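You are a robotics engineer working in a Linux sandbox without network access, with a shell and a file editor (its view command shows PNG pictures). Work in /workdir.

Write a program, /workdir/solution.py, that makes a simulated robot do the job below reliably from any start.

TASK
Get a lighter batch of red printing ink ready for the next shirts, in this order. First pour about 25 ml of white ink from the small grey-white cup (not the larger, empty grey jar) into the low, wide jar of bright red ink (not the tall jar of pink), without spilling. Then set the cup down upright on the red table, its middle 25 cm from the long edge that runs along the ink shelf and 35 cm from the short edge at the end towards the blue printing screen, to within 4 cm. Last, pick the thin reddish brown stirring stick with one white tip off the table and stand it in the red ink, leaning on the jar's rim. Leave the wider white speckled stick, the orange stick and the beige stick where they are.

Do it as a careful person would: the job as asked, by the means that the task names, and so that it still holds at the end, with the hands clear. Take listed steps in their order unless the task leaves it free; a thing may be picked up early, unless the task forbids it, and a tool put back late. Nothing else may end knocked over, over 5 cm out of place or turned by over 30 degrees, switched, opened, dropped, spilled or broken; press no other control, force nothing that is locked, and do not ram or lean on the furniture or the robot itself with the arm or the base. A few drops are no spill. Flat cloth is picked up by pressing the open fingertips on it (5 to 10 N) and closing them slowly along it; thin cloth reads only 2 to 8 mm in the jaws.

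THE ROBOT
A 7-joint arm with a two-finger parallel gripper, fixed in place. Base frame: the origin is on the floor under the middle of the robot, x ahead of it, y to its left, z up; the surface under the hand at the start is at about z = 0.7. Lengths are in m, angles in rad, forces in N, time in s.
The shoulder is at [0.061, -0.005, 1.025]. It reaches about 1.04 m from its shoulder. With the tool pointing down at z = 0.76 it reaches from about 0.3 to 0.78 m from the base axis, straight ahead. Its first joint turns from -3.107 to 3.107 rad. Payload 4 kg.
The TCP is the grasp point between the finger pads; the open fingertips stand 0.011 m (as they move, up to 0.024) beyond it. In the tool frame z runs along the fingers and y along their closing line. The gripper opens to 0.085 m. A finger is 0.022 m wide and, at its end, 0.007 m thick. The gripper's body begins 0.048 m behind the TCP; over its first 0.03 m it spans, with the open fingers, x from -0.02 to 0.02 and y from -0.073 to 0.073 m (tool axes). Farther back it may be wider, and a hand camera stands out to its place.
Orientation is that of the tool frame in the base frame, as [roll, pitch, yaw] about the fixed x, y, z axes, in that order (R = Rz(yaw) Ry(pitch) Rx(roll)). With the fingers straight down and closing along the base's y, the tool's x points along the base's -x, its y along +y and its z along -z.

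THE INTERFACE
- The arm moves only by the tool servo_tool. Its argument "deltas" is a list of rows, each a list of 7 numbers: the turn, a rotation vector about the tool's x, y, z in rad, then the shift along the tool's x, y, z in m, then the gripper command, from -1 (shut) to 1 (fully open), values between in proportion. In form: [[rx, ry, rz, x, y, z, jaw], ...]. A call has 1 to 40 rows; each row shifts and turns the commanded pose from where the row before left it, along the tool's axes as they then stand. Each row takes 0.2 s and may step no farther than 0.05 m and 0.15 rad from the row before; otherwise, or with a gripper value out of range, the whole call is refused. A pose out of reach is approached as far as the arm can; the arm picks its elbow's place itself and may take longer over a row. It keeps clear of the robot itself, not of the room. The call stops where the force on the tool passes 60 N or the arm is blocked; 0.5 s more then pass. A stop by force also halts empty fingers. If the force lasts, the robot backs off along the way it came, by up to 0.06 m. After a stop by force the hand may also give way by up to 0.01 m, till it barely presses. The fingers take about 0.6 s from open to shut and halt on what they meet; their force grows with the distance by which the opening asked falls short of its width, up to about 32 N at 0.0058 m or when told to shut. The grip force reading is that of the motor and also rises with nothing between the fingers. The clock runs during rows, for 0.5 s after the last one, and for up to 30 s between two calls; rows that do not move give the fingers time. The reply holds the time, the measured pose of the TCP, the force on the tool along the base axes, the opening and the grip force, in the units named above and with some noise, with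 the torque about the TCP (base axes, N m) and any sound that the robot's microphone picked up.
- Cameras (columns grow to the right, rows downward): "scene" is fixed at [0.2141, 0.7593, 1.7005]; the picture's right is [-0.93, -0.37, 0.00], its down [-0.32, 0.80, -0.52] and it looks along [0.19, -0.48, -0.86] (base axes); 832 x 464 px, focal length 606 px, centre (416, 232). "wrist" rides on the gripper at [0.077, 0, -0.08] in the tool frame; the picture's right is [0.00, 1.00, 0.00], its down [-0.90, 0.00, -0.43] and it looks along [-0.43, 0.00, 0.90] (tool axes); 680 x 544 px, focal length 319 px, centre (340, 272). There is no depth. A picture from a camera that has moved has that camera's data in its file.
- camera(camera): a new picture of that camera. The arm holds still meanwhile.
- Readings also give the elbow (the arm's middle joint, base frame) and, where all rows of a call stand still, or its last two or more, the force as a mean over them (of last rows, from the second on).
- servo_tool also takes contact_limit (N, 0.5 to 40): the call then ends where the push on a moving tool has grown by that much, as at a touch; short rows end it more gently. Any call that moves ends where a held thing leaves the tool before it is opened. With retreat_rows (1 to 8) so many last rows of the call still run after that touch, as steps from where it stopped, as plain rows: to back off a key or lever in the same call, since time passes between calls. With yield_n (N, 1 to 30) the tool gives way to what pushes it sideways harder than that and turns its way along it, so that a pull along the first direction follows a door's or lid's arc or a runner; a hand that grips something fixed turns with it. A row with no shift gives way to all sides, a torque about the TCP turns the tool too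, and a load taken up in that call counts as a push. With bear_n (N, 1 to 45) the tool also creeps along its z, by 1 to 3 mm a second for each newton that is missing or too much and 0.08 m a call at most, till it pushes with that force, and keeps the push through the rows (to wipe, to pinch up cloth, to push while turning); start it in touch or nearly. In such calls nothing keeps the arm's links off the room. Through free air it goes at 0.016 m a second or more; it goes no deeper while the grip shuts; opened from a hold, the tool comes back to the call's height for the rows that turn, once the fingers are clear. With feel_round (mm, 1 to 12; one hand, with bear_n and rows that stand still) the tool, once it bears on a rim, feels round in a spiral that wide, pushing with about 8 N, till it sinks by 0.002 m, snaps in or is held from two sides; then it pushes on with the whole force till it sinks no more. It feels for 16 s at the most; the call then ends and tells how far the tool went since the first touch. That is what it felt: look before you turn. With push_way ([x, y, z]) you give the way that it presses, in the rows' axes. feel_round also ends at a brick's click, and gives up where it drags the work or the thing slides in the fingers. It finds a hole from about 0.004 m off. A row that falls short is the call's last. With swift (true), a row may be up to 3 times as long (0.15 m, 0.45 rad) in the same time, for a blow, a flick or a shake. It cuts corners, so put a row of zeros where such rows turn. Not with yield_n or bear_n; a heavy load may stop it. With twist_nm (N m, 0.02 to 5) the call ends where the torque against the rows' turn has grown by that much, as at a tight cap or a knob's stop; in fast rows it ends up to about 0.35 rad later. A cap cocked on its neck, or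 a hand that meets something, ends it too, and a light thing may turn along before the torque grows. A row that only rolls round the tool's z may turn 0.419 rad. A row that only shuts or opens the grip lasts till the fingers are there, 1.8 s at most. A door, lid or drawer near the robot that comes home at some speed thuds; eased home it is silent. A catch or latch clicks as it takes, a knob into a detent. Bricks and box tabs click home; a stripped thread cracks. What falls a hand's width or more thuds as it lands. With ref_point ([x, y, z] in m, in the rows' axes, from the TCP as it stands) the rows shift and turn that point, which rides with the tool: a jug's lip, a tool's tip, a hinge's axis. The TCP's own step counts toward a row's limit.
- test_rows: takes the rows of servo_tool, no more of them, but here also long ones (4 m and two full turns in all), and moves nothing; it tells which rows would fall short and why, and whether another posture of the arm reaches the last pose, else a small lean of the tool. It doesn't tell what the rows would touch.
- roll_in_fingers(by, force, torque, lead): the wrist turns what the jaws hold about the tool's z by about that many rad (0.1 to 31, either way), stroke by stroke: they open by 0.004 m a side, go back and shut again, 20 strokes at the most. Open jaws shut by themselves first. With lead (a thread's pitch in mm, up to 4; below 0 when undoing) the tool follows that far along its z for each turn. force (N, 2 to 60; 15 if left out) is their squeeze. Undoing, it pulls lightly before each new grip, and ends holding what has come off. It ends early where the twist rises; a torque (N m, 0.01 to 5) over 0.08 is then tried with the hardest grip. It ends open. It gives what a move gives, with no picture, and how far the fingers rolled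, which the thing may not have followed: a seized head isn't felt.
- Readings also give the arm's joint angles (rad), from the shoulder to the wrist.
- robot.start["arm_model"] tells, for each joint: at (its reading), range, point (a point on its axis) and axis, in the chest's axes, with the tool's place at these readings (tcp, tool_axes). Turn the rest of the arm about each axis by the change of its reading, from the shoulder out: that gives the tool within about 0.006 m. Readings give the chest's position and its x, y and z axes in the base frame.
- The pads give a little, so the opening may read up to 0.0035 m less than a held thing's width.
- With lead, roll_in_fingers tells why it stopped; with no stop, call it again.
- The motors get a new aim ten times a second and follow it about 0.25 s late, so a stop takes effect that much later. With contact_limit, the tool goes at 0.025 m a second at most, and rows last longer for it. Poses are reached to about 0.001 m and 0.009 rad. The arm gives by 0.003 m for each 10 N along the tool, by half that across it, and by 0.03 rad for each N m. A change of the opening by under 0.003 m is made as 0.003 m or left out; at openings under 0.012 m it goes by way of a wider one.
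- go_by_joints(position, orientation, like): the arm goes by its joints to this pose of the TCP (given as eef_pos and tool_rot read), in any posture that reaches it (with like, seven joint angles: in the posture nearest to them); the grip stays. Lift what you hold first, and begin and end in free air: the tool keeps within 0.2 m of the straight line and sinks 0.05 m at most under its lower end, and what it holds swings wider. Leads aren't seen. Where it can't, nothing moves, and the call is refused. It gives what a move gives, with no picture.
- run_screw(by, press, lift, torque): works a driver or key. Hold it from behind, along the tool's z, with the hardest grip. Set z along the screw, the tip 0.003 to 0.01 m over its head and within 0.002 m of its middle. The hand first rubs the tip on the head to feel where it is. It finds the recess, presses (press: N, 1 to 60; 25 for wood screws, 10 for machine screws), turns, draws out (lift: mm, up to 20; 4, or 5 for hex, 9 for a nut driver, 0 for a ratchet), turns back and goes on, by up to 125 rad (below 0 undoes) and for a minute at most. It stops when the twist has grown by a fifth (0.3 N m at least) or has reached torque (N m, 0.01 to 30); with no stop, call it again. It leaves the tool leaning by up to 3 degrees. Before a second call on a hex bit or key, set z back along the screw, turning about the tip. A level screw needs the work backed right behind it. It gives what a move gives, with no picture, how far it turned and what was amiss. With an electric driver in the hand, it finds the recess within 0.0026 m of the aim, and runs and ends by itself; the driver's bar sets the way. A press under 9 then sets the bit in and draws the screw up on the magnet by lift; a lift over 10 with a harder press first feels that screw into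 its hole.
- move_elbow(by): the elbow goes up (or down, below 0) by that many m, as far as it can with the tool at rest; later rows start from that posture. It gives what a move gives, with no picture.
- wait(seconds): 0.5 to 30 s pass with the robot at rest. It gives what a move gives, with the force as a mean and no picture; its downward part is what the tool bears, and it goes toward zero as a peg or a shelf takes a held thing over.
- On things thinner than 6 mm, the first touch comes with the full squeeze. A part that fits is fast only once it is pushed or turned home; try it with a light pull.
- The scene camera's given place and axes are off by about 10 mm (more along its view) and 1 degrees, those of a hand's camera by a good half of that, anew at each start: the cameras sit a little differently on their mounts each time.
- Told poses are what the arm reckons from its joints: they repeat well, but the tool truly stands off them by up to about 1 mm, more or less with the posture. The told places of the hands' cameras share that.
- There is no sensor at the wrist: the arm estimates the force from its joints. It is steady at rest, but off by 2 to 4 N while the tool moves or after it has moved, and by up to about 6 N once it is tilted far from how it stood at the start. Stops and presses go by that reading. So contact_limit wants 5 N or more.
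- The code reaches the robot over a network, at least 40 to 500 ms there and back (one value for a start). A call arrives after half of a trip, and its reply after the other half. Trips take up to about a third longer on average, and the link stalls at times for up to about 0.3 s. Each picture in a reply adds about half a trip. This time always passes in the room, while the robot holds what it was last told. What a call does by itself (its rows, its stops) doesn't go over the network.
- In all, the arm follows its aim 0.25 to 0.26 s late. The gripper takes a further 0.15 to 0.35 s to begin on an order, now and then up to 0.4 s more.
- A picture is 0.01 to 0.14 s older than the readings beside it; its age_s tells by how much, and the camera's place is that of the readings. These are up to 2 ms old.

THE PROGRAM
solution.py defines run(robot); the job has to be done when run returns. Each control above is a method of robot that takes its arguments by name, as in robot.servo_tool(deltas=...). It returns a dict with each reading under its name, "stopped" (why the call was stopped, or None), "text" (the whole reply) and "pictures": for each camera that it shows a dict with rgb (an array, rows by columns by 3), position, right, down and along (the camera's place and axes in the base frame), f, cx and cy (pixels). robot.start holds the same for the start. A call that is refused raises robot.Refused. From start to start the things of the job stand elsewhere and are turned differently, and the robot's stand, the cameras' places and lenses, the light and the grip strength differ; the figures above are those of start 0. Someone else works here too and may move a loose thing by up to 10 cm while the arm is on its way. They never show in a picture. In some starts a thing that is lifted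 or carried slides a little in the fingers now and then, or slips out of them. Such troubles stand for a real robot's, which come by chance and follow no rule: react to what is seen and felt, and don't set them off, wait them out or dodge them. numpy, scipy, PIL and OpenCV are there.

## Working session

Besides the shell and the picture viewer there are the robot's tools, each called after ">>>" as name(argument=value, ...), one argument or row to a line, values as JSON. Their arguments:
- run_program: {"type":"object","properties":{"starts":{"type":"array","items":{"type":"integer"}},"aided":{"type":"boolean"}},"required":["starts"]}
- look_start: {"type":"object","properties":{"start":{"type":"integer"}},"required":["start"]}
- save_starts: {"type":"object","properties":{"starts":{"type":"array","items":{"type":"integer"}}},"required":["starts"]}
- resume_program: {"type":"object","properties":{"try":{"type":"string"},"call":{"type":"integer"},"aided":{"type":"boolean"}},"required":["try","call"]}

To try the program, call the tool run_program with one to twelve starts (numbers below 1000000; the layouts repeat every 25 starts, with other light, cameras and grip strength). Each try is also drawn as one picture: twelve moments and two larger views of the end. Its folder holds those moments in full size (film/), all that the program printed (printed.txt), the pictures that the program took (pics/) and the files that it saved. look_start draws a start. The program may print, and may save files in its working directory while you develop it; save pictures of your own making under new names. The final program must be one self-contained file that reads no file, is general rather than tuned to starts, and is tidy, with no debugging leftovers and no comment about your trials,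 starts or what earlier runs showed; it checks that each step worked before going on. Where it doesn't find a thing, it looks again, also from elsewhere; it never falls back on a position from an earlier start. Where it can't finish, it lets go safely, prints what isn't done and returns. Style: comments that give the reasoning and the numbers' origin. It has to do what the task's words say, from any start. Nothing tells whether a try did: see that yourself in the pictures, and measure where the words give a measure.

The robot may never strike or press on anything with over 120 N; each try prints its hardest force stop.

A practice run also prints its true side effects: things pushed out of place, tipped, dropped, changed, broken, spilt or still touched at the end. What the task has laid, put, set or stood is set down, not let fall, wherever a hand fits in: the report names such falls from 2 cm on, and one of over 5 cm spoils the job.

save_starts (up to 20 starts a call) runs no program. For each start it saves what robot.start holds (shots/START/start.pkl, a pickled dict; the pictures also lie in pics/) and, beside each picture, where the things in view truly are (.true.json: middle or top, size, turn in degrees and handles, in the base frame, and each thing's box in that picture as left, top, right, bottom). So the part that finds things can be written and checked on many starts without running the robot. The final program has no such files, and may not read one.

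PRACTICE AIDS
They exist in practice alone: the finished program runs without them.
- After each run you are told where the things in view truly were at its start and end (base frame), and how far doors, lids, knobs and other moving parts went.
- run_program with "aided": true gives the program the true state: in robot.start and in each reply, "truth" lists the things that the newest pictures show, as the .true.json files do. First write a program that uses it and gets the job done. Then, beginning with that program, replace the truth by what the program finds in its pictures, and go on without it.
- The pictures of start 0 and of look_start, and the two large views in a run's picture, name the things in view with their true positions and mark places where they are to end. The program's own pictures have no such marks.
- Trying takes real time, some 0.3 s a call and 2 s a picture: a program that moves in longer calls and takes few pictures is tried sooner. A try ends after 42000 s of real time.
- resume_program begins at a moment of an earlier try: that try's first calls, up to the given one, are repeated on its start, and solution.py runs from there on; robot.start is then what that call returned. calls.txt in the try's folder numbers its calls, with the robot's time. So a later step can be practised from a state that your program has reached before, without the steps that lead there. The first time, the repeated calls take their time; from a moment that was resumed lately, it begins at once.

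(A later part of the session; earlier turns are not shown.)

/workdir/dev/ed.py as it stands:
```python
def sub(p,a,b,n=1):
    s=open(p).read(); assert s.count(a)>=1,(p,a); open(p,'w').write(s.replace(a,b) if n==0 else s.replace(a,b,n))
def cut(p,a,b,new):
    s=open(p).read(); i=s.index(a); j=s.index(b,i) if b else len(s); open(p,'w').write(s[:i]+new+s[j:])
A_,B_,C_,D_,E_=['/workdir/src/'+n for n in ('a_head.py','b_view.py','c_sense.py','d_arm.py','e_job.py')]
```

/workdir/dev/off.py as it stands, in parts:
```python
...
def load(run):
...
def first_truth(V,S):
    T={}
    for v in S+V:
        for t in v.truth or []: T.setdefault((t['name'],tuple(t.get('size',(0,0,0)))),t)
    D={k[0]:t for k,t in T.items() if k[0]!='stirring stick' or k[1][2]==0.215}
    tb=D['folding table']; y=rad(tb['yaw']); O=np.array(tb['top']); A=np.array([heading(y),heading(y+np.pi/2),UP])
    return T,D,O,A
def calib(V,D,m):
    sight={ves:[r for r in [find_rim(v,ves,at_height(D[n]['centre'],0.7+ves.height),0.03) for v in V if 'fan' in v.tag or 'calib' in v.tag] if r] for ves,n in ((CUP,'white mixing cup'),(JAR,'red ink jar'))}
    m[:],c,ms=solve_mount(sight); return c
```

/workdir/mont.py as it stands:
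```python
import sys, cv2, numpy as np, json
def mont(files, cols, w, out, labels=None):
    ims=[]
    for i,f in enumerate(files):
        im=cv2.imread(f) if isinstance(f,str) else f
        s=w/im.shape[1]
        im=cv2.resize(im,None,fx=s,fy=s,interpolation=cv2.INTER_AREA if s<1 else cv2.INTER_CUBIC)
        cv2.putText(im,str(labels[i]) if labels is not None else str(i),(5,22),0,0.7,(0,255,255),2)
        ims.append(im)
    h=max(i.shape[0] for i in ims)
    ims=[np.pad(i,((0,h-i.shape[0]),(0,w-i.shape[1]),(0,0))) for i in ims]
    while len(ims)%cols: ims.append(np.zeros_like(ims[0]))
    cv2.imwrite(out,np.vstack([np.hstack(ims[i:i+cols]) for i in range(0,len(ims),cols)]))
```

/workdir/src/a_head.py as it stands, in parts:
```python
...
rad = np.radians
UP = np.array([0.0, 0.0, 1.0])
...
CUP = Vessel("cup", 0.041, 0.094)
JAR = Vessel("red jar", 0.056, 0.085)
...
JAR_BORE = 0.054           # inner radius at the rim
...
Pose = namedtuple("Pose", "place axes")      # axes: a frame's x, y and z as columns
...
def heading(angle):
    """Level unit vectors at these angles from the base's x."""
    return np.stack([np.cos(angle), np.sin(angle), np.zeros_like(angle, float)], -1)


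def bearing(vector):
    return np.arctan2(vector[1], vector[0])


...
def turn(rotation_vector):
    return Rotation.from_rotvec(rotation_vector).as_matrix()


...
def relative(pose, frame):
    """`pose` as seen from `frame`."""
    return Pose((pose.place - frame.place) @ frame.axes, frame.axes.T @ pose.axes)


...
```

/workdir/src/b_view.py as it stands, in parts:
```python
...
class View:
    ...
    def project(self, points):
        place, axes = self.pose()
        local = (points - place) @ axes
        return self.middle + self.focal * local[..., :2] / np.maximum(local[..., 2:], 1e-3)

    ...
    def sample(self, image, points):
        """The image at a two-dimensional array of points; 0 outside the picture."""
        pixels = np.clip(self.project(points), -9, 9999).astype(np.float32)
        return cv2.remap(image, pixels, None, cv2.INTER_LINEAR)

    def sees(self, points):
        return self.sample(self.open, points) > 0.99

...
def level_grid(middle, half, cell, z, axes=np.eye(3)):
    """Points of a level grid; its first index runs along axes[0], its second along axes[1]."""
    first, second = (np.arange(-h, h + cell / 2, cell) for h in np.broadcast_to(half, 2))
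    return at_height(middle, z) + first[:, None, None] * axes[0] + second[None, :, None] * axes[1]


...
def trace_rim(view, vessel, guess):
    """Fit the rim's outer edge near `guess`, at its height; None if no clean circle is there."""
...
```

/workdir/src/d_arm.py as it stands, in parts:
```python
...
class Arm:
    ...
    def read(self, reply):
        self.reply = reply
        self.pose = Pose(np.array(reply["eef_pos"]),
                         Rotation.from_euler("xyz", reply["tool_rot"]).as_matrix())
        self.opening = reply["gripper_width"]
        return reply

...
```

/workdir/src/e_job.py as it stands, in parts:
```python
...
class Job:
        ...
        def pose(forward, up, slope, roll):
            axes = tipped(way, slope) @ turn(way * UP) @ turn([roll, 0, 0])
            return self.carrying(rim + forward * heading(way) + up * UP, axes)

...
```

View /workdir/v/a.png

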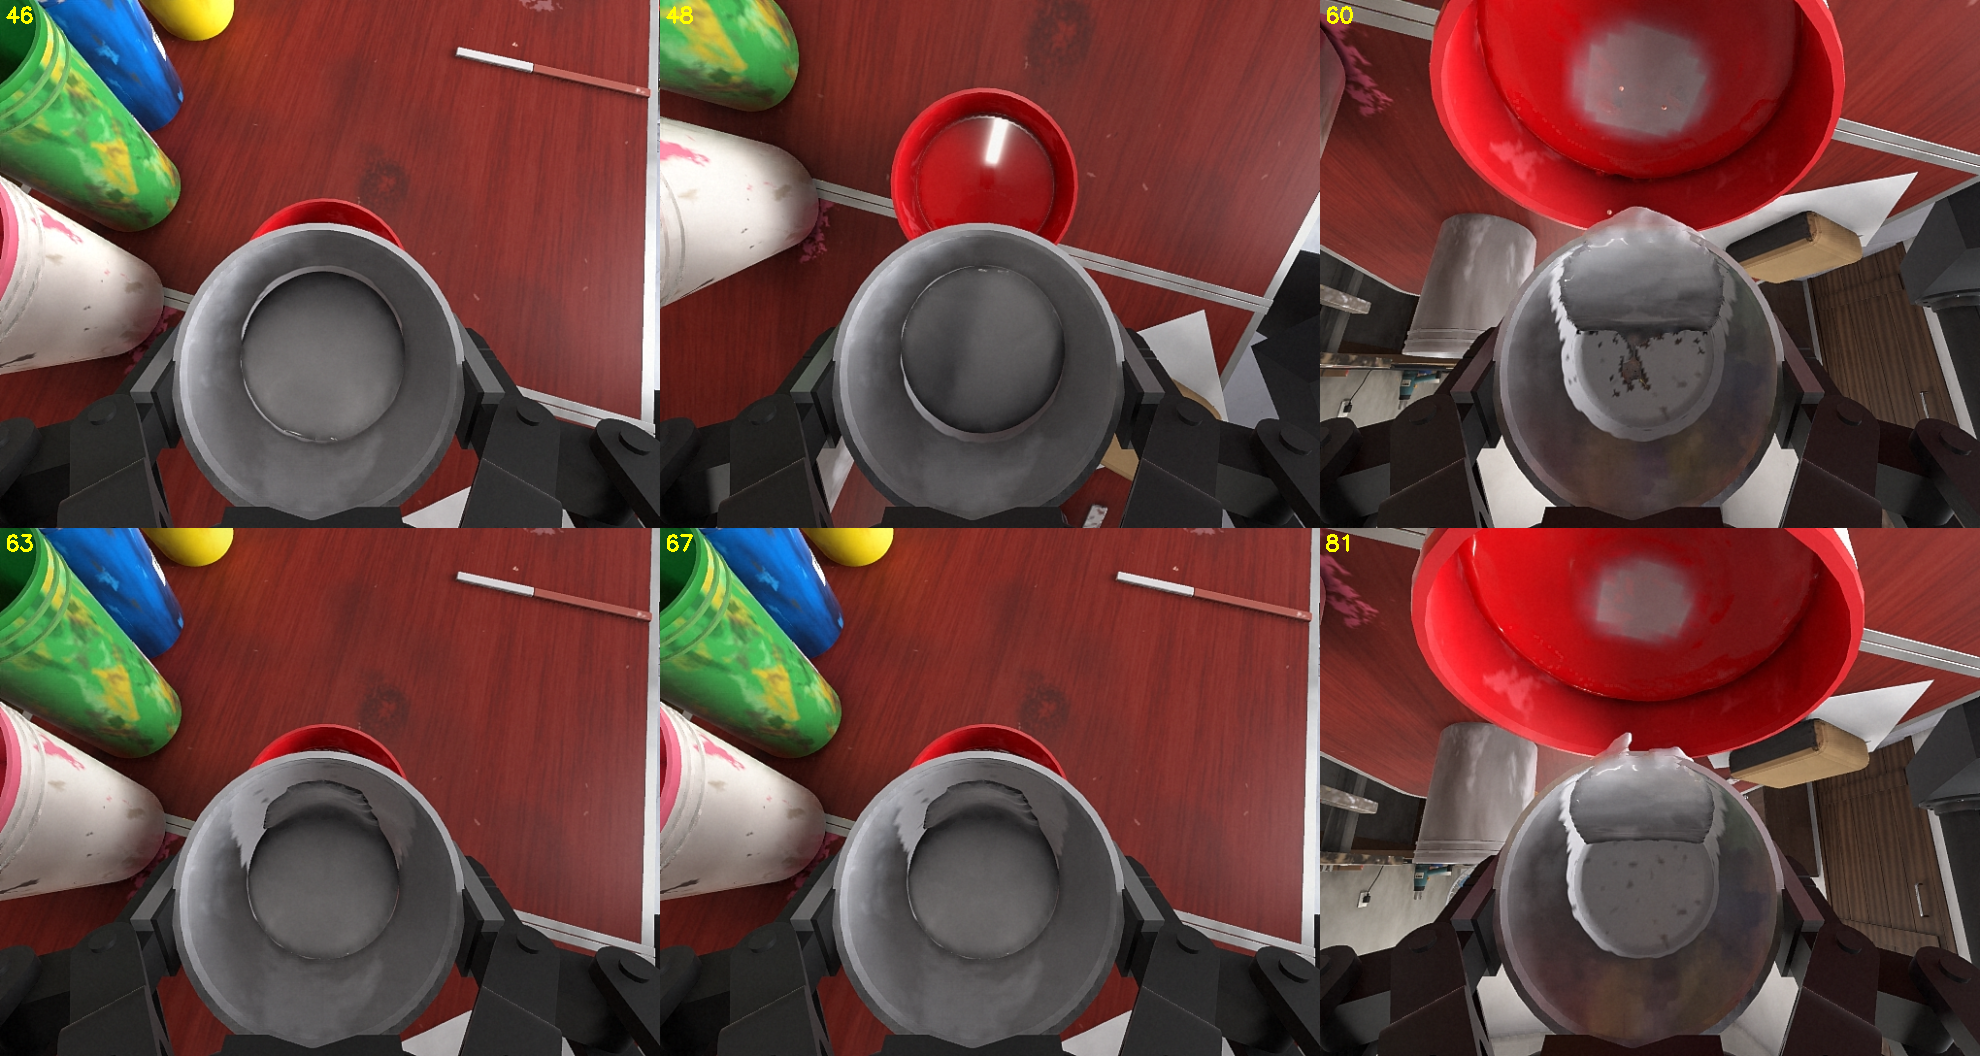

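```bash
cd /workdir && cat > t19.py <<'E'
exec(open('dev/off.py').read())
from mont import *
V,S,m=load('012_start0'); T,D,O,A=first_truth(V,S); c=calib(V,D,m); print(c,m)
ims=[];lab=[]
for i,v in enumerate(V):
    p=v.project(c[CUP]-0.04*UP)
    if 40<p[0]<640 and 40<p[1]<500 and i<18:
        s=np.linalg.norm(v.pose()[0]-c[CUP]); r=int(319*0.085/s)
        im=cv2.getRectSubPix(v.rgb[...,::-1].astype(np.uint8),(2*r,2*r),tuple(map(float,p)))
        ims.append(im);lab.append(f'{i} {v.tag[:20]}')
mont(ims,5,380,'v/a.png',lab)
E
python3 t19.py
```

```text
Traceback (most recent call last):
  File "/workdir/t19.py", line 3, in <module>
    V,S,m=load('012_start0'); T,D,O,A=first_truth(V,S); c=calib(V,D,m); print(c,m)
                                                          ~~~~~^^^^^^^
  File "<string>", line 24, in calib
  File "<string>", line 392, in solve_mount
IndexError: list index out of range
```

View /workdir/v/a.png

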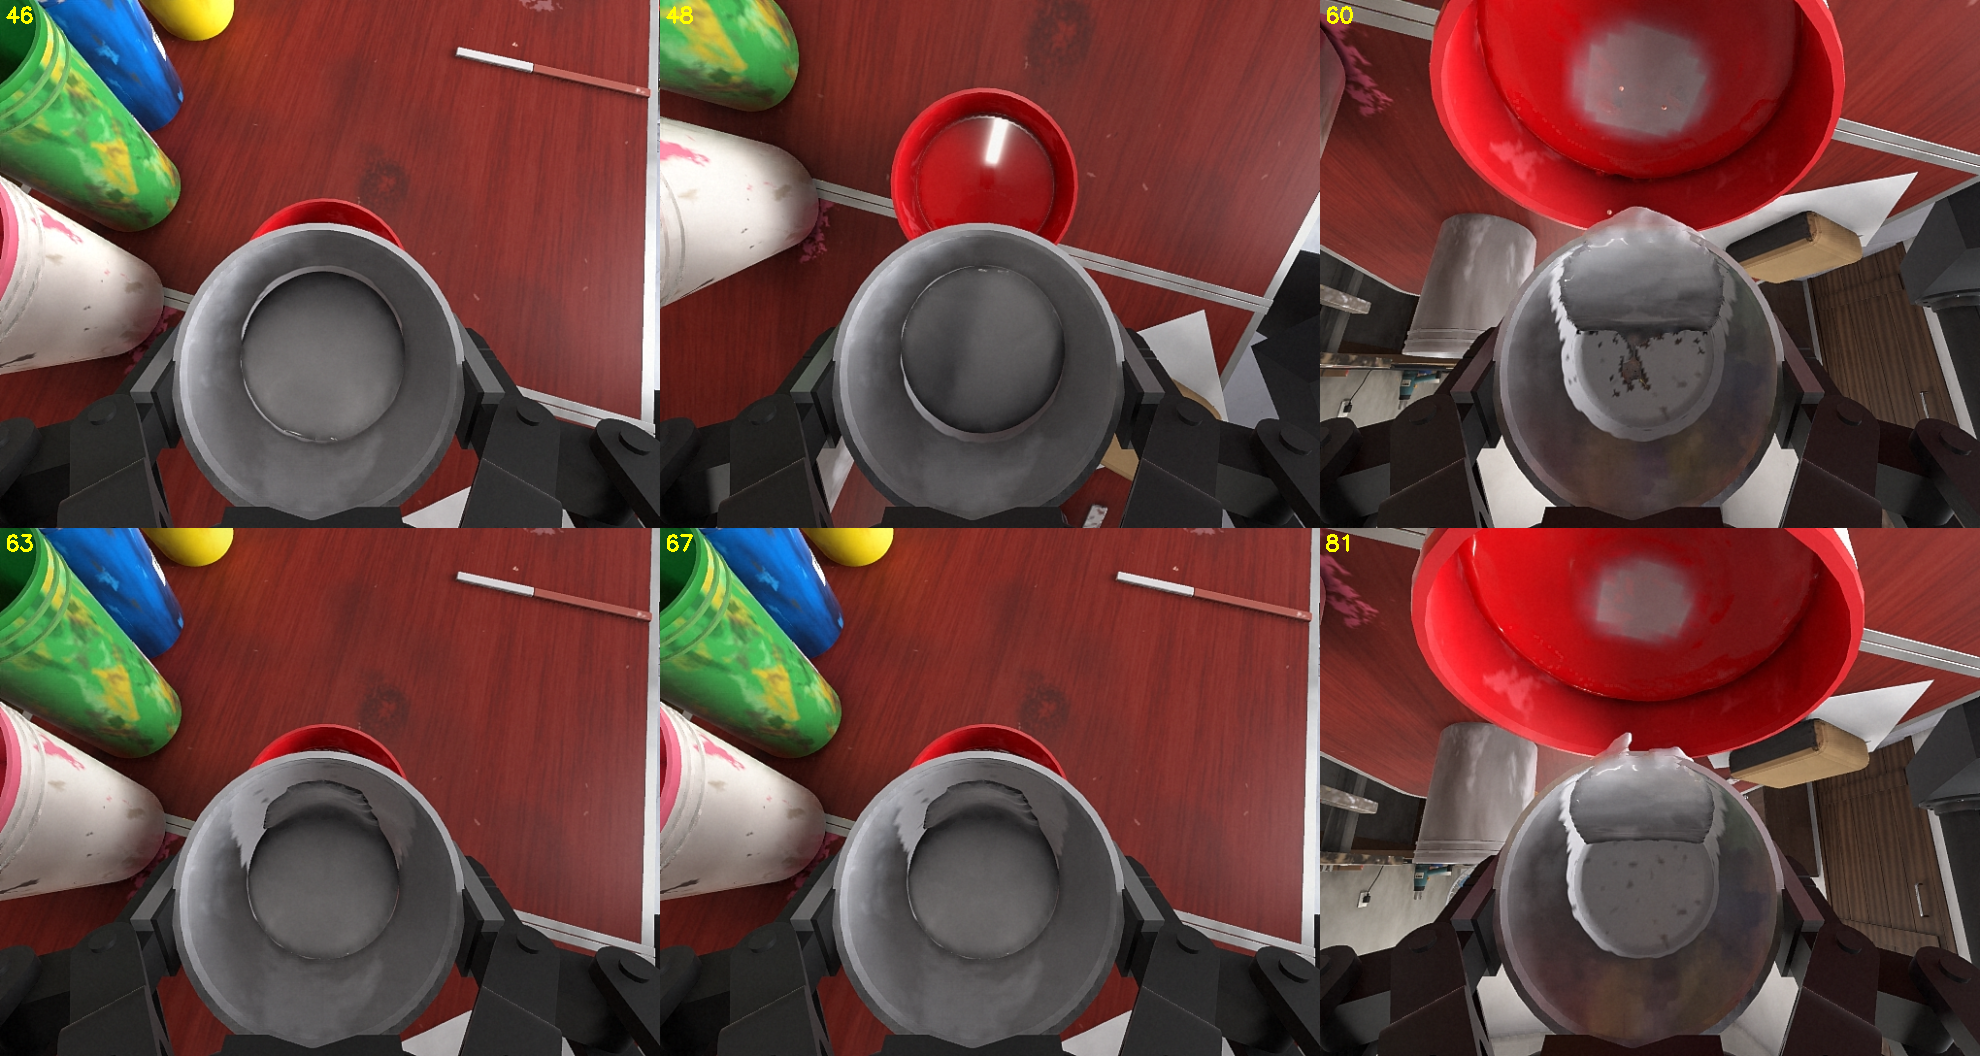

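```bash
cd /workdir && python3 - <<'E'
exec(open('dev/ed.py').read())
sub('dev/off.py',"for v in V if 'fan' in v.tag or 'calib' in v.tag]","for v in V[1:10]]")
E
python3 t19.py
```

```text
{Vessel(name='cup', radius=0.041, height=0.094): array([0.32060544, 0.49111093, 0.79427592]), Vessel(name='red jar', radius=0.056, height=0.085): array([0.45270094, 0.37995499, 0.78496488])} [ 0.00218701  0.00313413  0.00275721 -0.00710016  0.00409728 -0.00347304]
```

View /workdir/v/a.png

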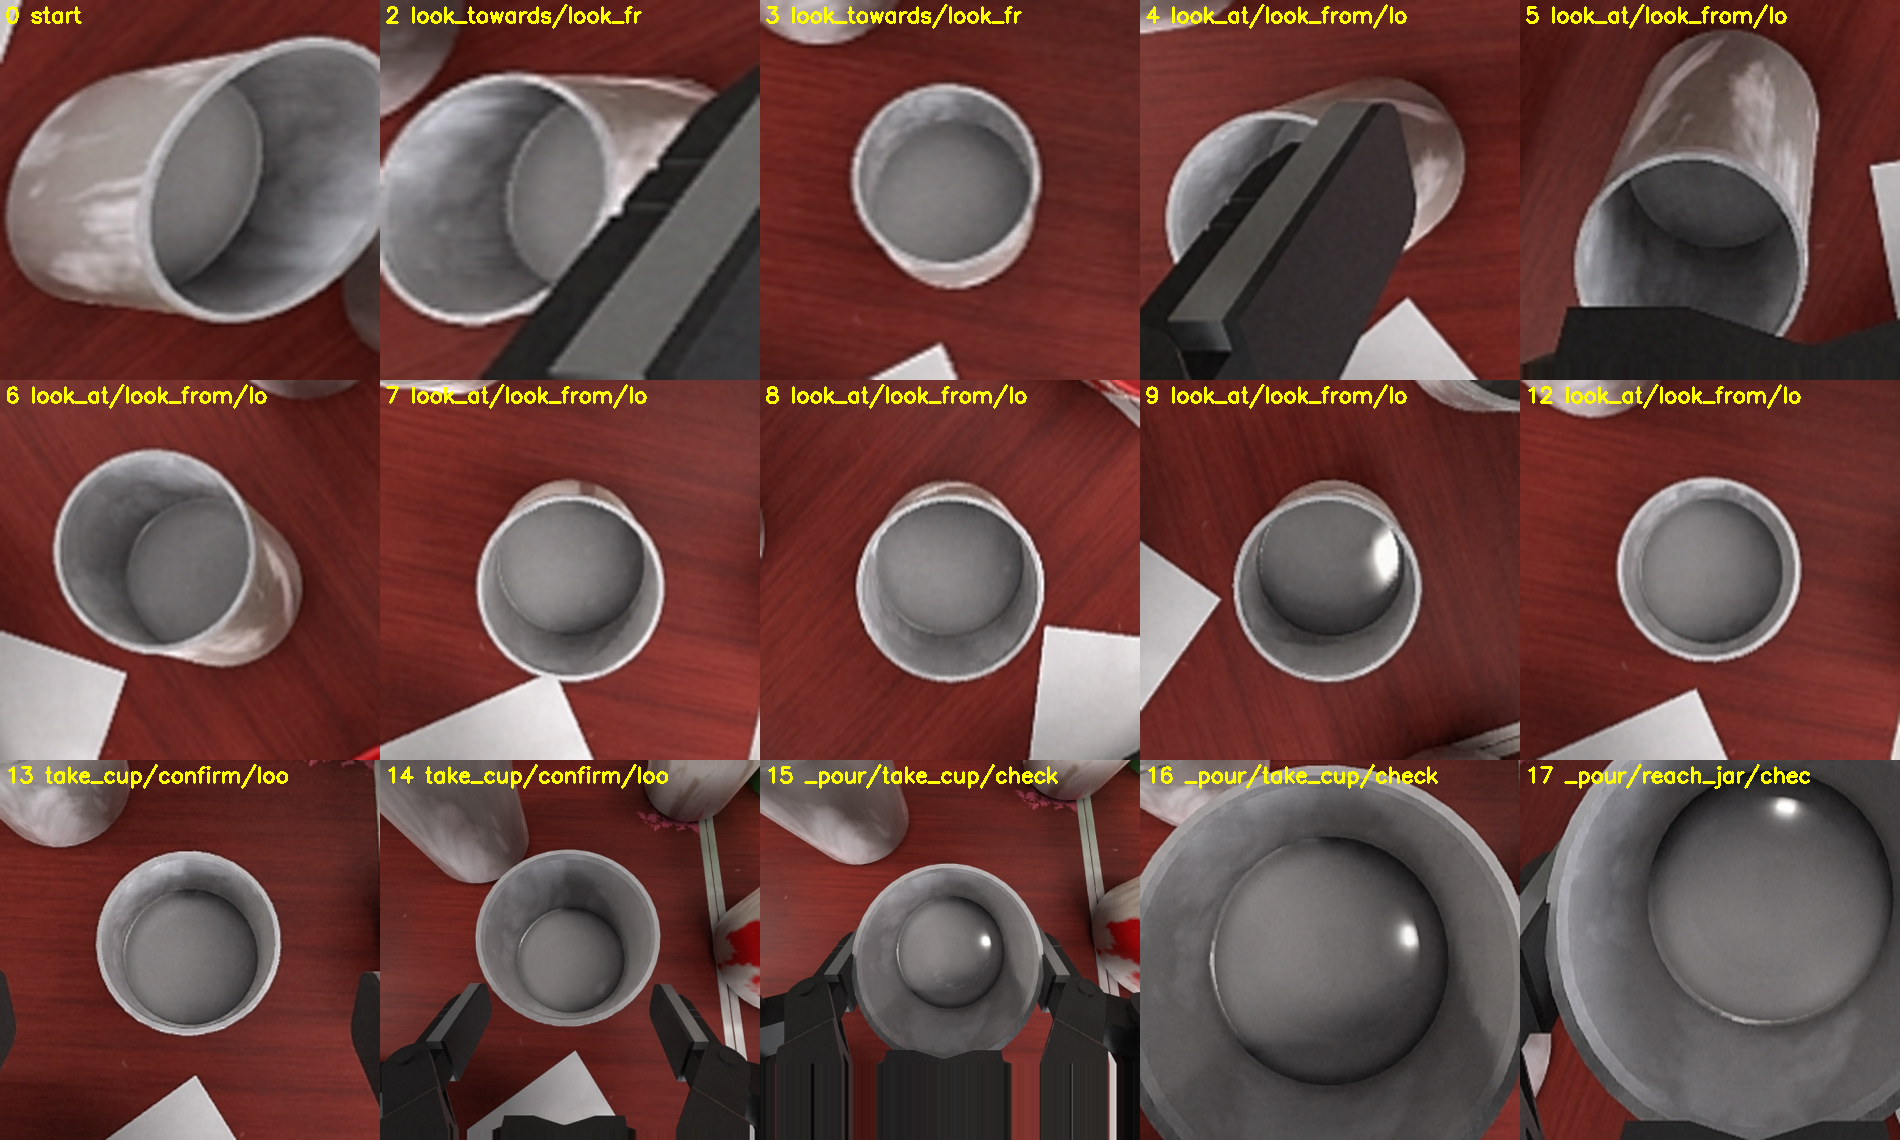

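```bash
cd /workdir && cat > t20.py <<'E'
exec(open('dev/off.py').read())
from mont import *
V,S,m=load(sys.argv[1]); T,D,O,A=first_truth(V,S); c=calib(V,D,m)
def score(vs,rim,R,ds,rs):
    out=heading(rad(np.arange(0,360,4.)))
    res=np.zeros((len(vs),len(ds),len(rs)))
    for k,v in enumerate(vs):
        im=np.log(cv2.GaussianBlur(v.rgb.mean(-1),(0,0),0.6)+20); cam=v.pose()[0]
        for i,d in enumerate(ds):
            P=rim-d*UP+rs[:,None,None]*out
            X=cam+(P-cam)*((rim[2]-cam[2])/(P[...,2:]-cam[2]))
            vis=(np.linalg.norm((X-rim)[...,:2],axis=-1)<R-0.004)&v.sees(P)
            e=abs(v.sample(im,P+0.0006*out)-v.sample(im,P-0.0006*out))
            res[k,i]=(np.tanh(e/0.1)*vis).sum(1)/90
    return res
ds=np.arange(0.03,0.075,0.0005); rs=np.arange(0.030,0.041,0.00025)
r=score(V[:16],c[CUP],0.041,ds,rs)
for k in range(16):
    i,j=np.unravel_index(r[k].argmax(),r[k].shape); print(k,round(r[k].max(),2),ds[i].round(4),rs[j].round(4))
t=r.sum(0); i,j=np.unravel_index(t.argmax(),t.shape); print('all',ds[i],rs[j])
ds=np.arange(0.025,0.06,0.0005); rs=np.arange(0.042,0.056,0.00025)
r=score(V[:16],c[JAR],0.056,ds,rs)
for k in range(16):
    i,j=np.unravel_index(r[k].argmax(),r[k].shape); print(k,round(r[k].max(),2),ds[i].round(4),rs[j].round(4))
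t=r.sum(0); i,j=np.unravel_index(t.argmax(),t.shape); print('all',ds[i],rs[j])
E
python3 t20.py 012_start0; python3 t20.py 012_start7 | grep all
```

```text
0 0.35 0.0575 0.0368
1 0.0 0.03 0.03
2 0.1 0.0505 0.0332
3 0.45 0.0325 0.0332
4 0.05 0.03 0.0378
5 0.02 0.03 0.03
6 0.35 0.0425 0.0302
7 0.45 0.058 0.0378
8 0.49 0.0425 0.0328
9 0.58 0.0475 0.0355
10 0.0 0.03 0.03
11 0.0 0.03 0.03
12 0.86 0.0505 0.038
13 0.9 0.0625 0.039
14 0.9 0.0605 0.0385
15 0.93 0.0655 0.0398
all 0.060500000000000026 0.038500000000000006
0 0.36 0.0255 0.042
1 0.0 0.025 0.042
2 0.26 0.04 0.05
3 0.54 0.031 0.0488
4 0.63 0.0355 0.0503
5 0.74 0.036 0.0503
6 0.86 0.032 0.0488
7 0.13 0.031 0.0478
8 0.62 0.0355 0.049
9 0.03 0.0335 0.0473
10 0.0 0.025 0.042
11 0.33 0.0375 0.0505
12 0.47 0.0345 0.048
13 0.49 0.0365 0.0488
14 0.0 0.025 0.042
15 0.0 0.025 0.042
all 0.03850000000000001 0.05000000000000001
all 0.060500000000000026 0.03875000000000001
all 0.040500000000000015 0.04925000000000001
```

```bash
cd /workdir && cat > t21.py <<'E'
exec(open('dev/off.py').read())
from mont import *
V,S,m=load('012_start0'); T,D,O,A=first_truth(V,S); c=calib(V,D,m)
print([(i,v.tag[-25:]) for i,v in enumerate(V) if i>14])
def cupframe(v,hold):
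    axes=v.tool.axes@hold.axes.T; return Pose(v.tool.place-axes@hold.place,axes)
v=V[15]; way=bearing(v.tool.axes[:,0]); f=trace_rim(v,CUP,c[CUP]); cam=v.pose()[0]; rim=cam+(f.middle-cam)*CUP.radius/f.radius
hold=relative(v.tool,Pose(rim,turn(way*UP))); print(hold.place, rim-c[CUP])
ims=[]
for i in (21,23,24,28):
    v=V[i]; F=cupframe(v,hold); im=cv2.resize(v.rgb[...,::-1].astype(np.uint8),None,fx=3,fy=3,interpolation=cv2.INTER_CUBIC)
    a=rad(np.arange(0,360,6.))
    for d,r,col in ((0,0.041,(0,255,0)),(0.0567,0.0385,(255,0,0)),(0.071,0.0385,(255,255,0)),(0.09,0.0385,(0,0,255))):
        P=F.place+(r*heading(a)-d*UP)@F.axes.T
        for p in v.project(P): cv2.circle(im,tuple(np.round((p+0.5)*3-0.5).astype(int).tolist()),2,col,-1)
    ims.append(im[600:1620,540:1500])
mont(ims,2,960,'v/a.png')
E
python3 t21.py
```

```text
[(15, 'r/take_cup/check_cup/look'), (16, 'r/take_cup/check_cup/look'), (17, '/reach_jar/check_cup/look'), (18, 'jar/confirm_jar/look/look'), (19, 'pour/level/check_cup/look'), (20, '_pour/confirm/look/look'), (21, 'pour/level/check_cup/look'), (22, 'pour/level/check_cup/look'), (23, '_pour/confirm/look/look'), (24, 'tempt/<lambda>/_pour/look'), (25, 'pour/level/check_cup/look'), (26, 'pour/level/check_cup/look'), (27, 'pour/level/check_cup/look'), (28, '_pour/confirm/look/look'), (29, 'tempt/<lambda>/_pour/look'), (30, 'pour/level/check_cup/look'), (31, 'pour/level/check_cup/look'), (32, 'pour/level/check_cup/look'), (33, 't_cup_down/check_cup/look'), (34, 't_cup_down/check_cup/look'), (35, 'ok_at/look_from/look/look'), (36, 'ok_at/look_from/look/look')]
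[-4.29464992e-05  3.74296069e-04 -1.66517025e-02] [-2.47944843e-06  6.51139693e-05 -1.24221433e-04]
```

View /workdir/v/a.png

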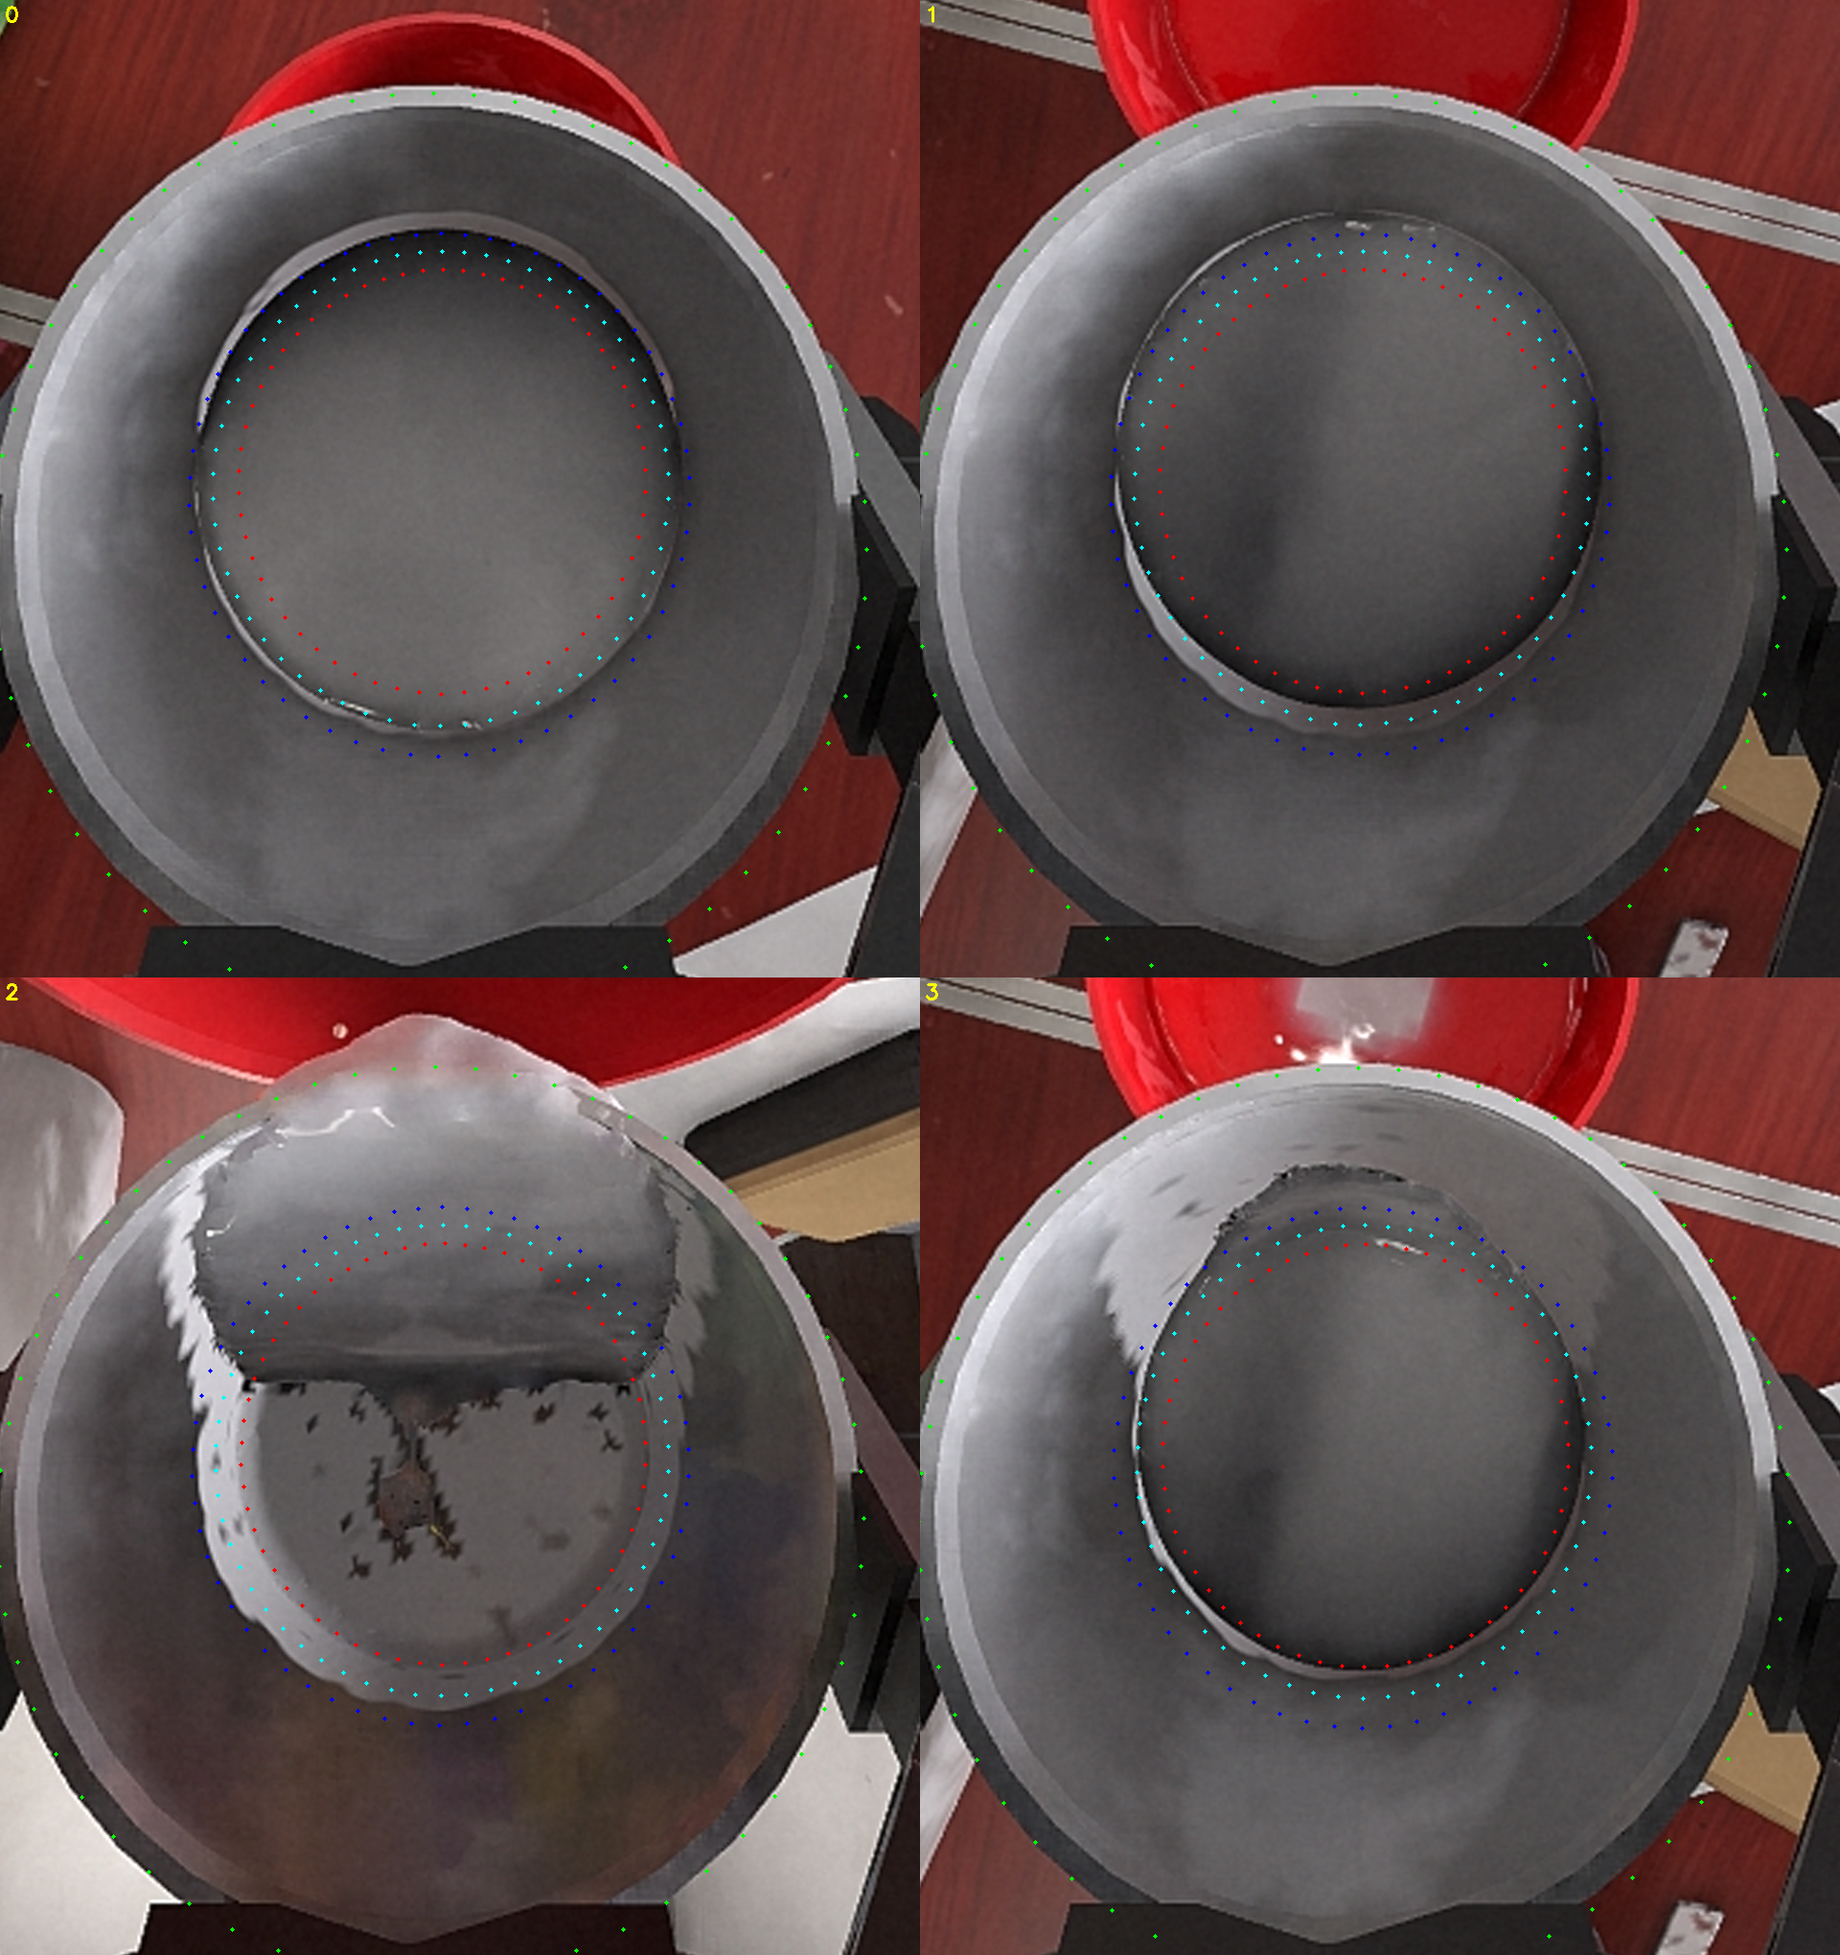

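```bash
cd /workdir && cat > t22.py <<'E'
exec(open('dev/off.py').read())
from mont import *
ims=[];lab=[]
for run in ('012_start0','012_start7'):
    V,S,m=load(run); T,D,O,A=first_truth(V,S); c=calib(V,D,m)
    for i,v in enumerate(V):
        if ('confirm' in v.tag and i>17 and 'confirm_jar' not in v.tag) or i==len(V)-1 or i==4:
            rim=c[JAR]; cam=v.pose()[0]
            g=level_grid(rim,0.065,0.00027,rim[2]-0.02)
            ims.append(np.ascontiguousarray(v.sample(v.rgb,g)[...,::-1]).astype(np.uint8)); lab.append(f'{run[-1]} {i} h{(cam[2]-rim[2])*1e3:.0f}')
mont(ims,5,390,'v/a.png',lab)
E
python3 t22.py
```

```text
(no output)
```

View /workdir/v/a.png

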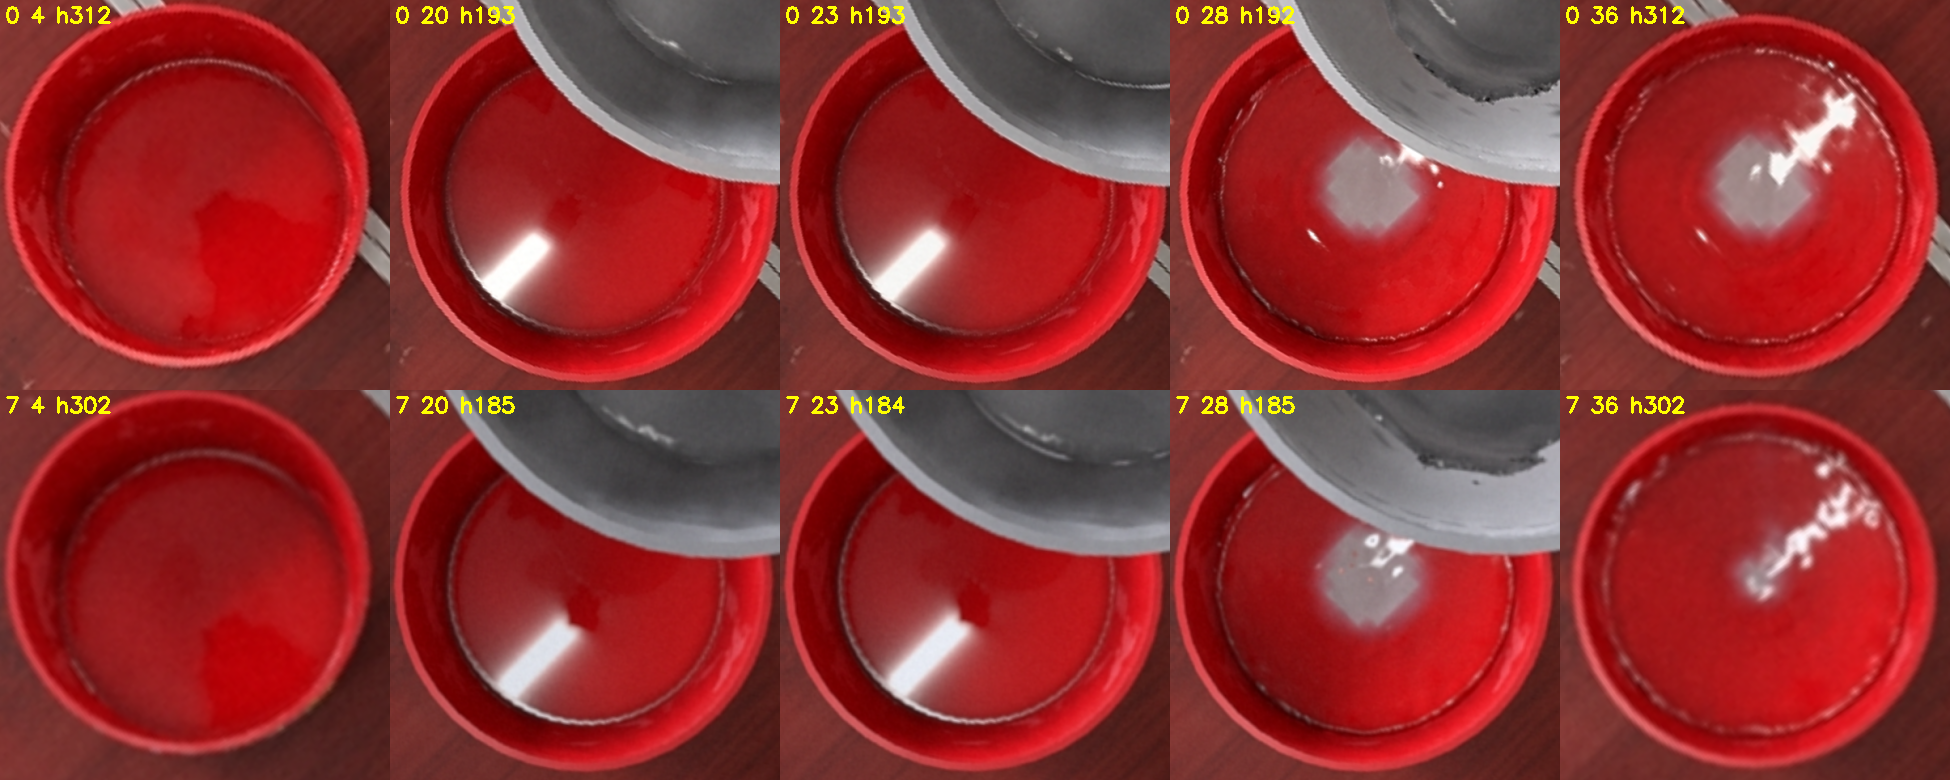

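```bash
cd /workdir && cat > t23.py <<'E'
exec(open('dev/off.py').read())
from mont import *
ims=[];lab=[]
for run in ('012_start0','012_start7'):
    V,S,m=load(run); T,D,O,A=first_truth(V,S); c=calib(V,D,m)
    for i in (4,20,23,28,24,29,36):
        v=V[i]; rim=c[JAR]
        if i in (20,23,28,36,4):
            if 15<i<35:
                F=v.tool; 
            r=trace_rim(v,JAR,rim)
            if r: print(run,i,((r.middle-rim)*1e3).round(1),round(r.radius*1e3,2))
        ds=np.arange(0.0,0.056,0.0002); a=heading(rad(np.arange(0,360,0.5)))
        P=rim+(JAR_BORE-ds*0.1)[:,None,None]*a-ds[:,None,None]*UP
        im=np.ascontiguousarray(v.sample(v.rgb,P)[...,::-1]).astype(np.uint8)
        for k in range(0,56,10): im[k*5,::6]=(0,255,255)
        ims.append(im); lab.append(f'{run[-1]} {i}')
mont([ims[k+7*j] for k in range(7) for j in range(2)],2,900,'v/a.png',[lab[k+7*j] for k in range(7) for j in range(2)])
E
python3 t23.py
```

```text
012_start0 4 [-0.  0.  0.] 56.9
012_start0 20 [0.2 0.5 0. ] 56.96
012_start0 23 [0.5 0.2 0. ] 56.8
012_start0 28 [0.3 0.2 0. ] 56.77
012_start0 36 [0.1 0.1 0. ] 56.81
012_start7 4 [-0.3  0.3  0. ] 56.92
012_start7 20 [ 0.  -0.2  0. ] 56.84
012_start7 23 [-0.3 -0.   0. ] 56.81
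012_start7 28 [-0.1 -0.2  0. ] 56.82
012_start7 36 [-0.2 -0.1  0. ] 56.87
```

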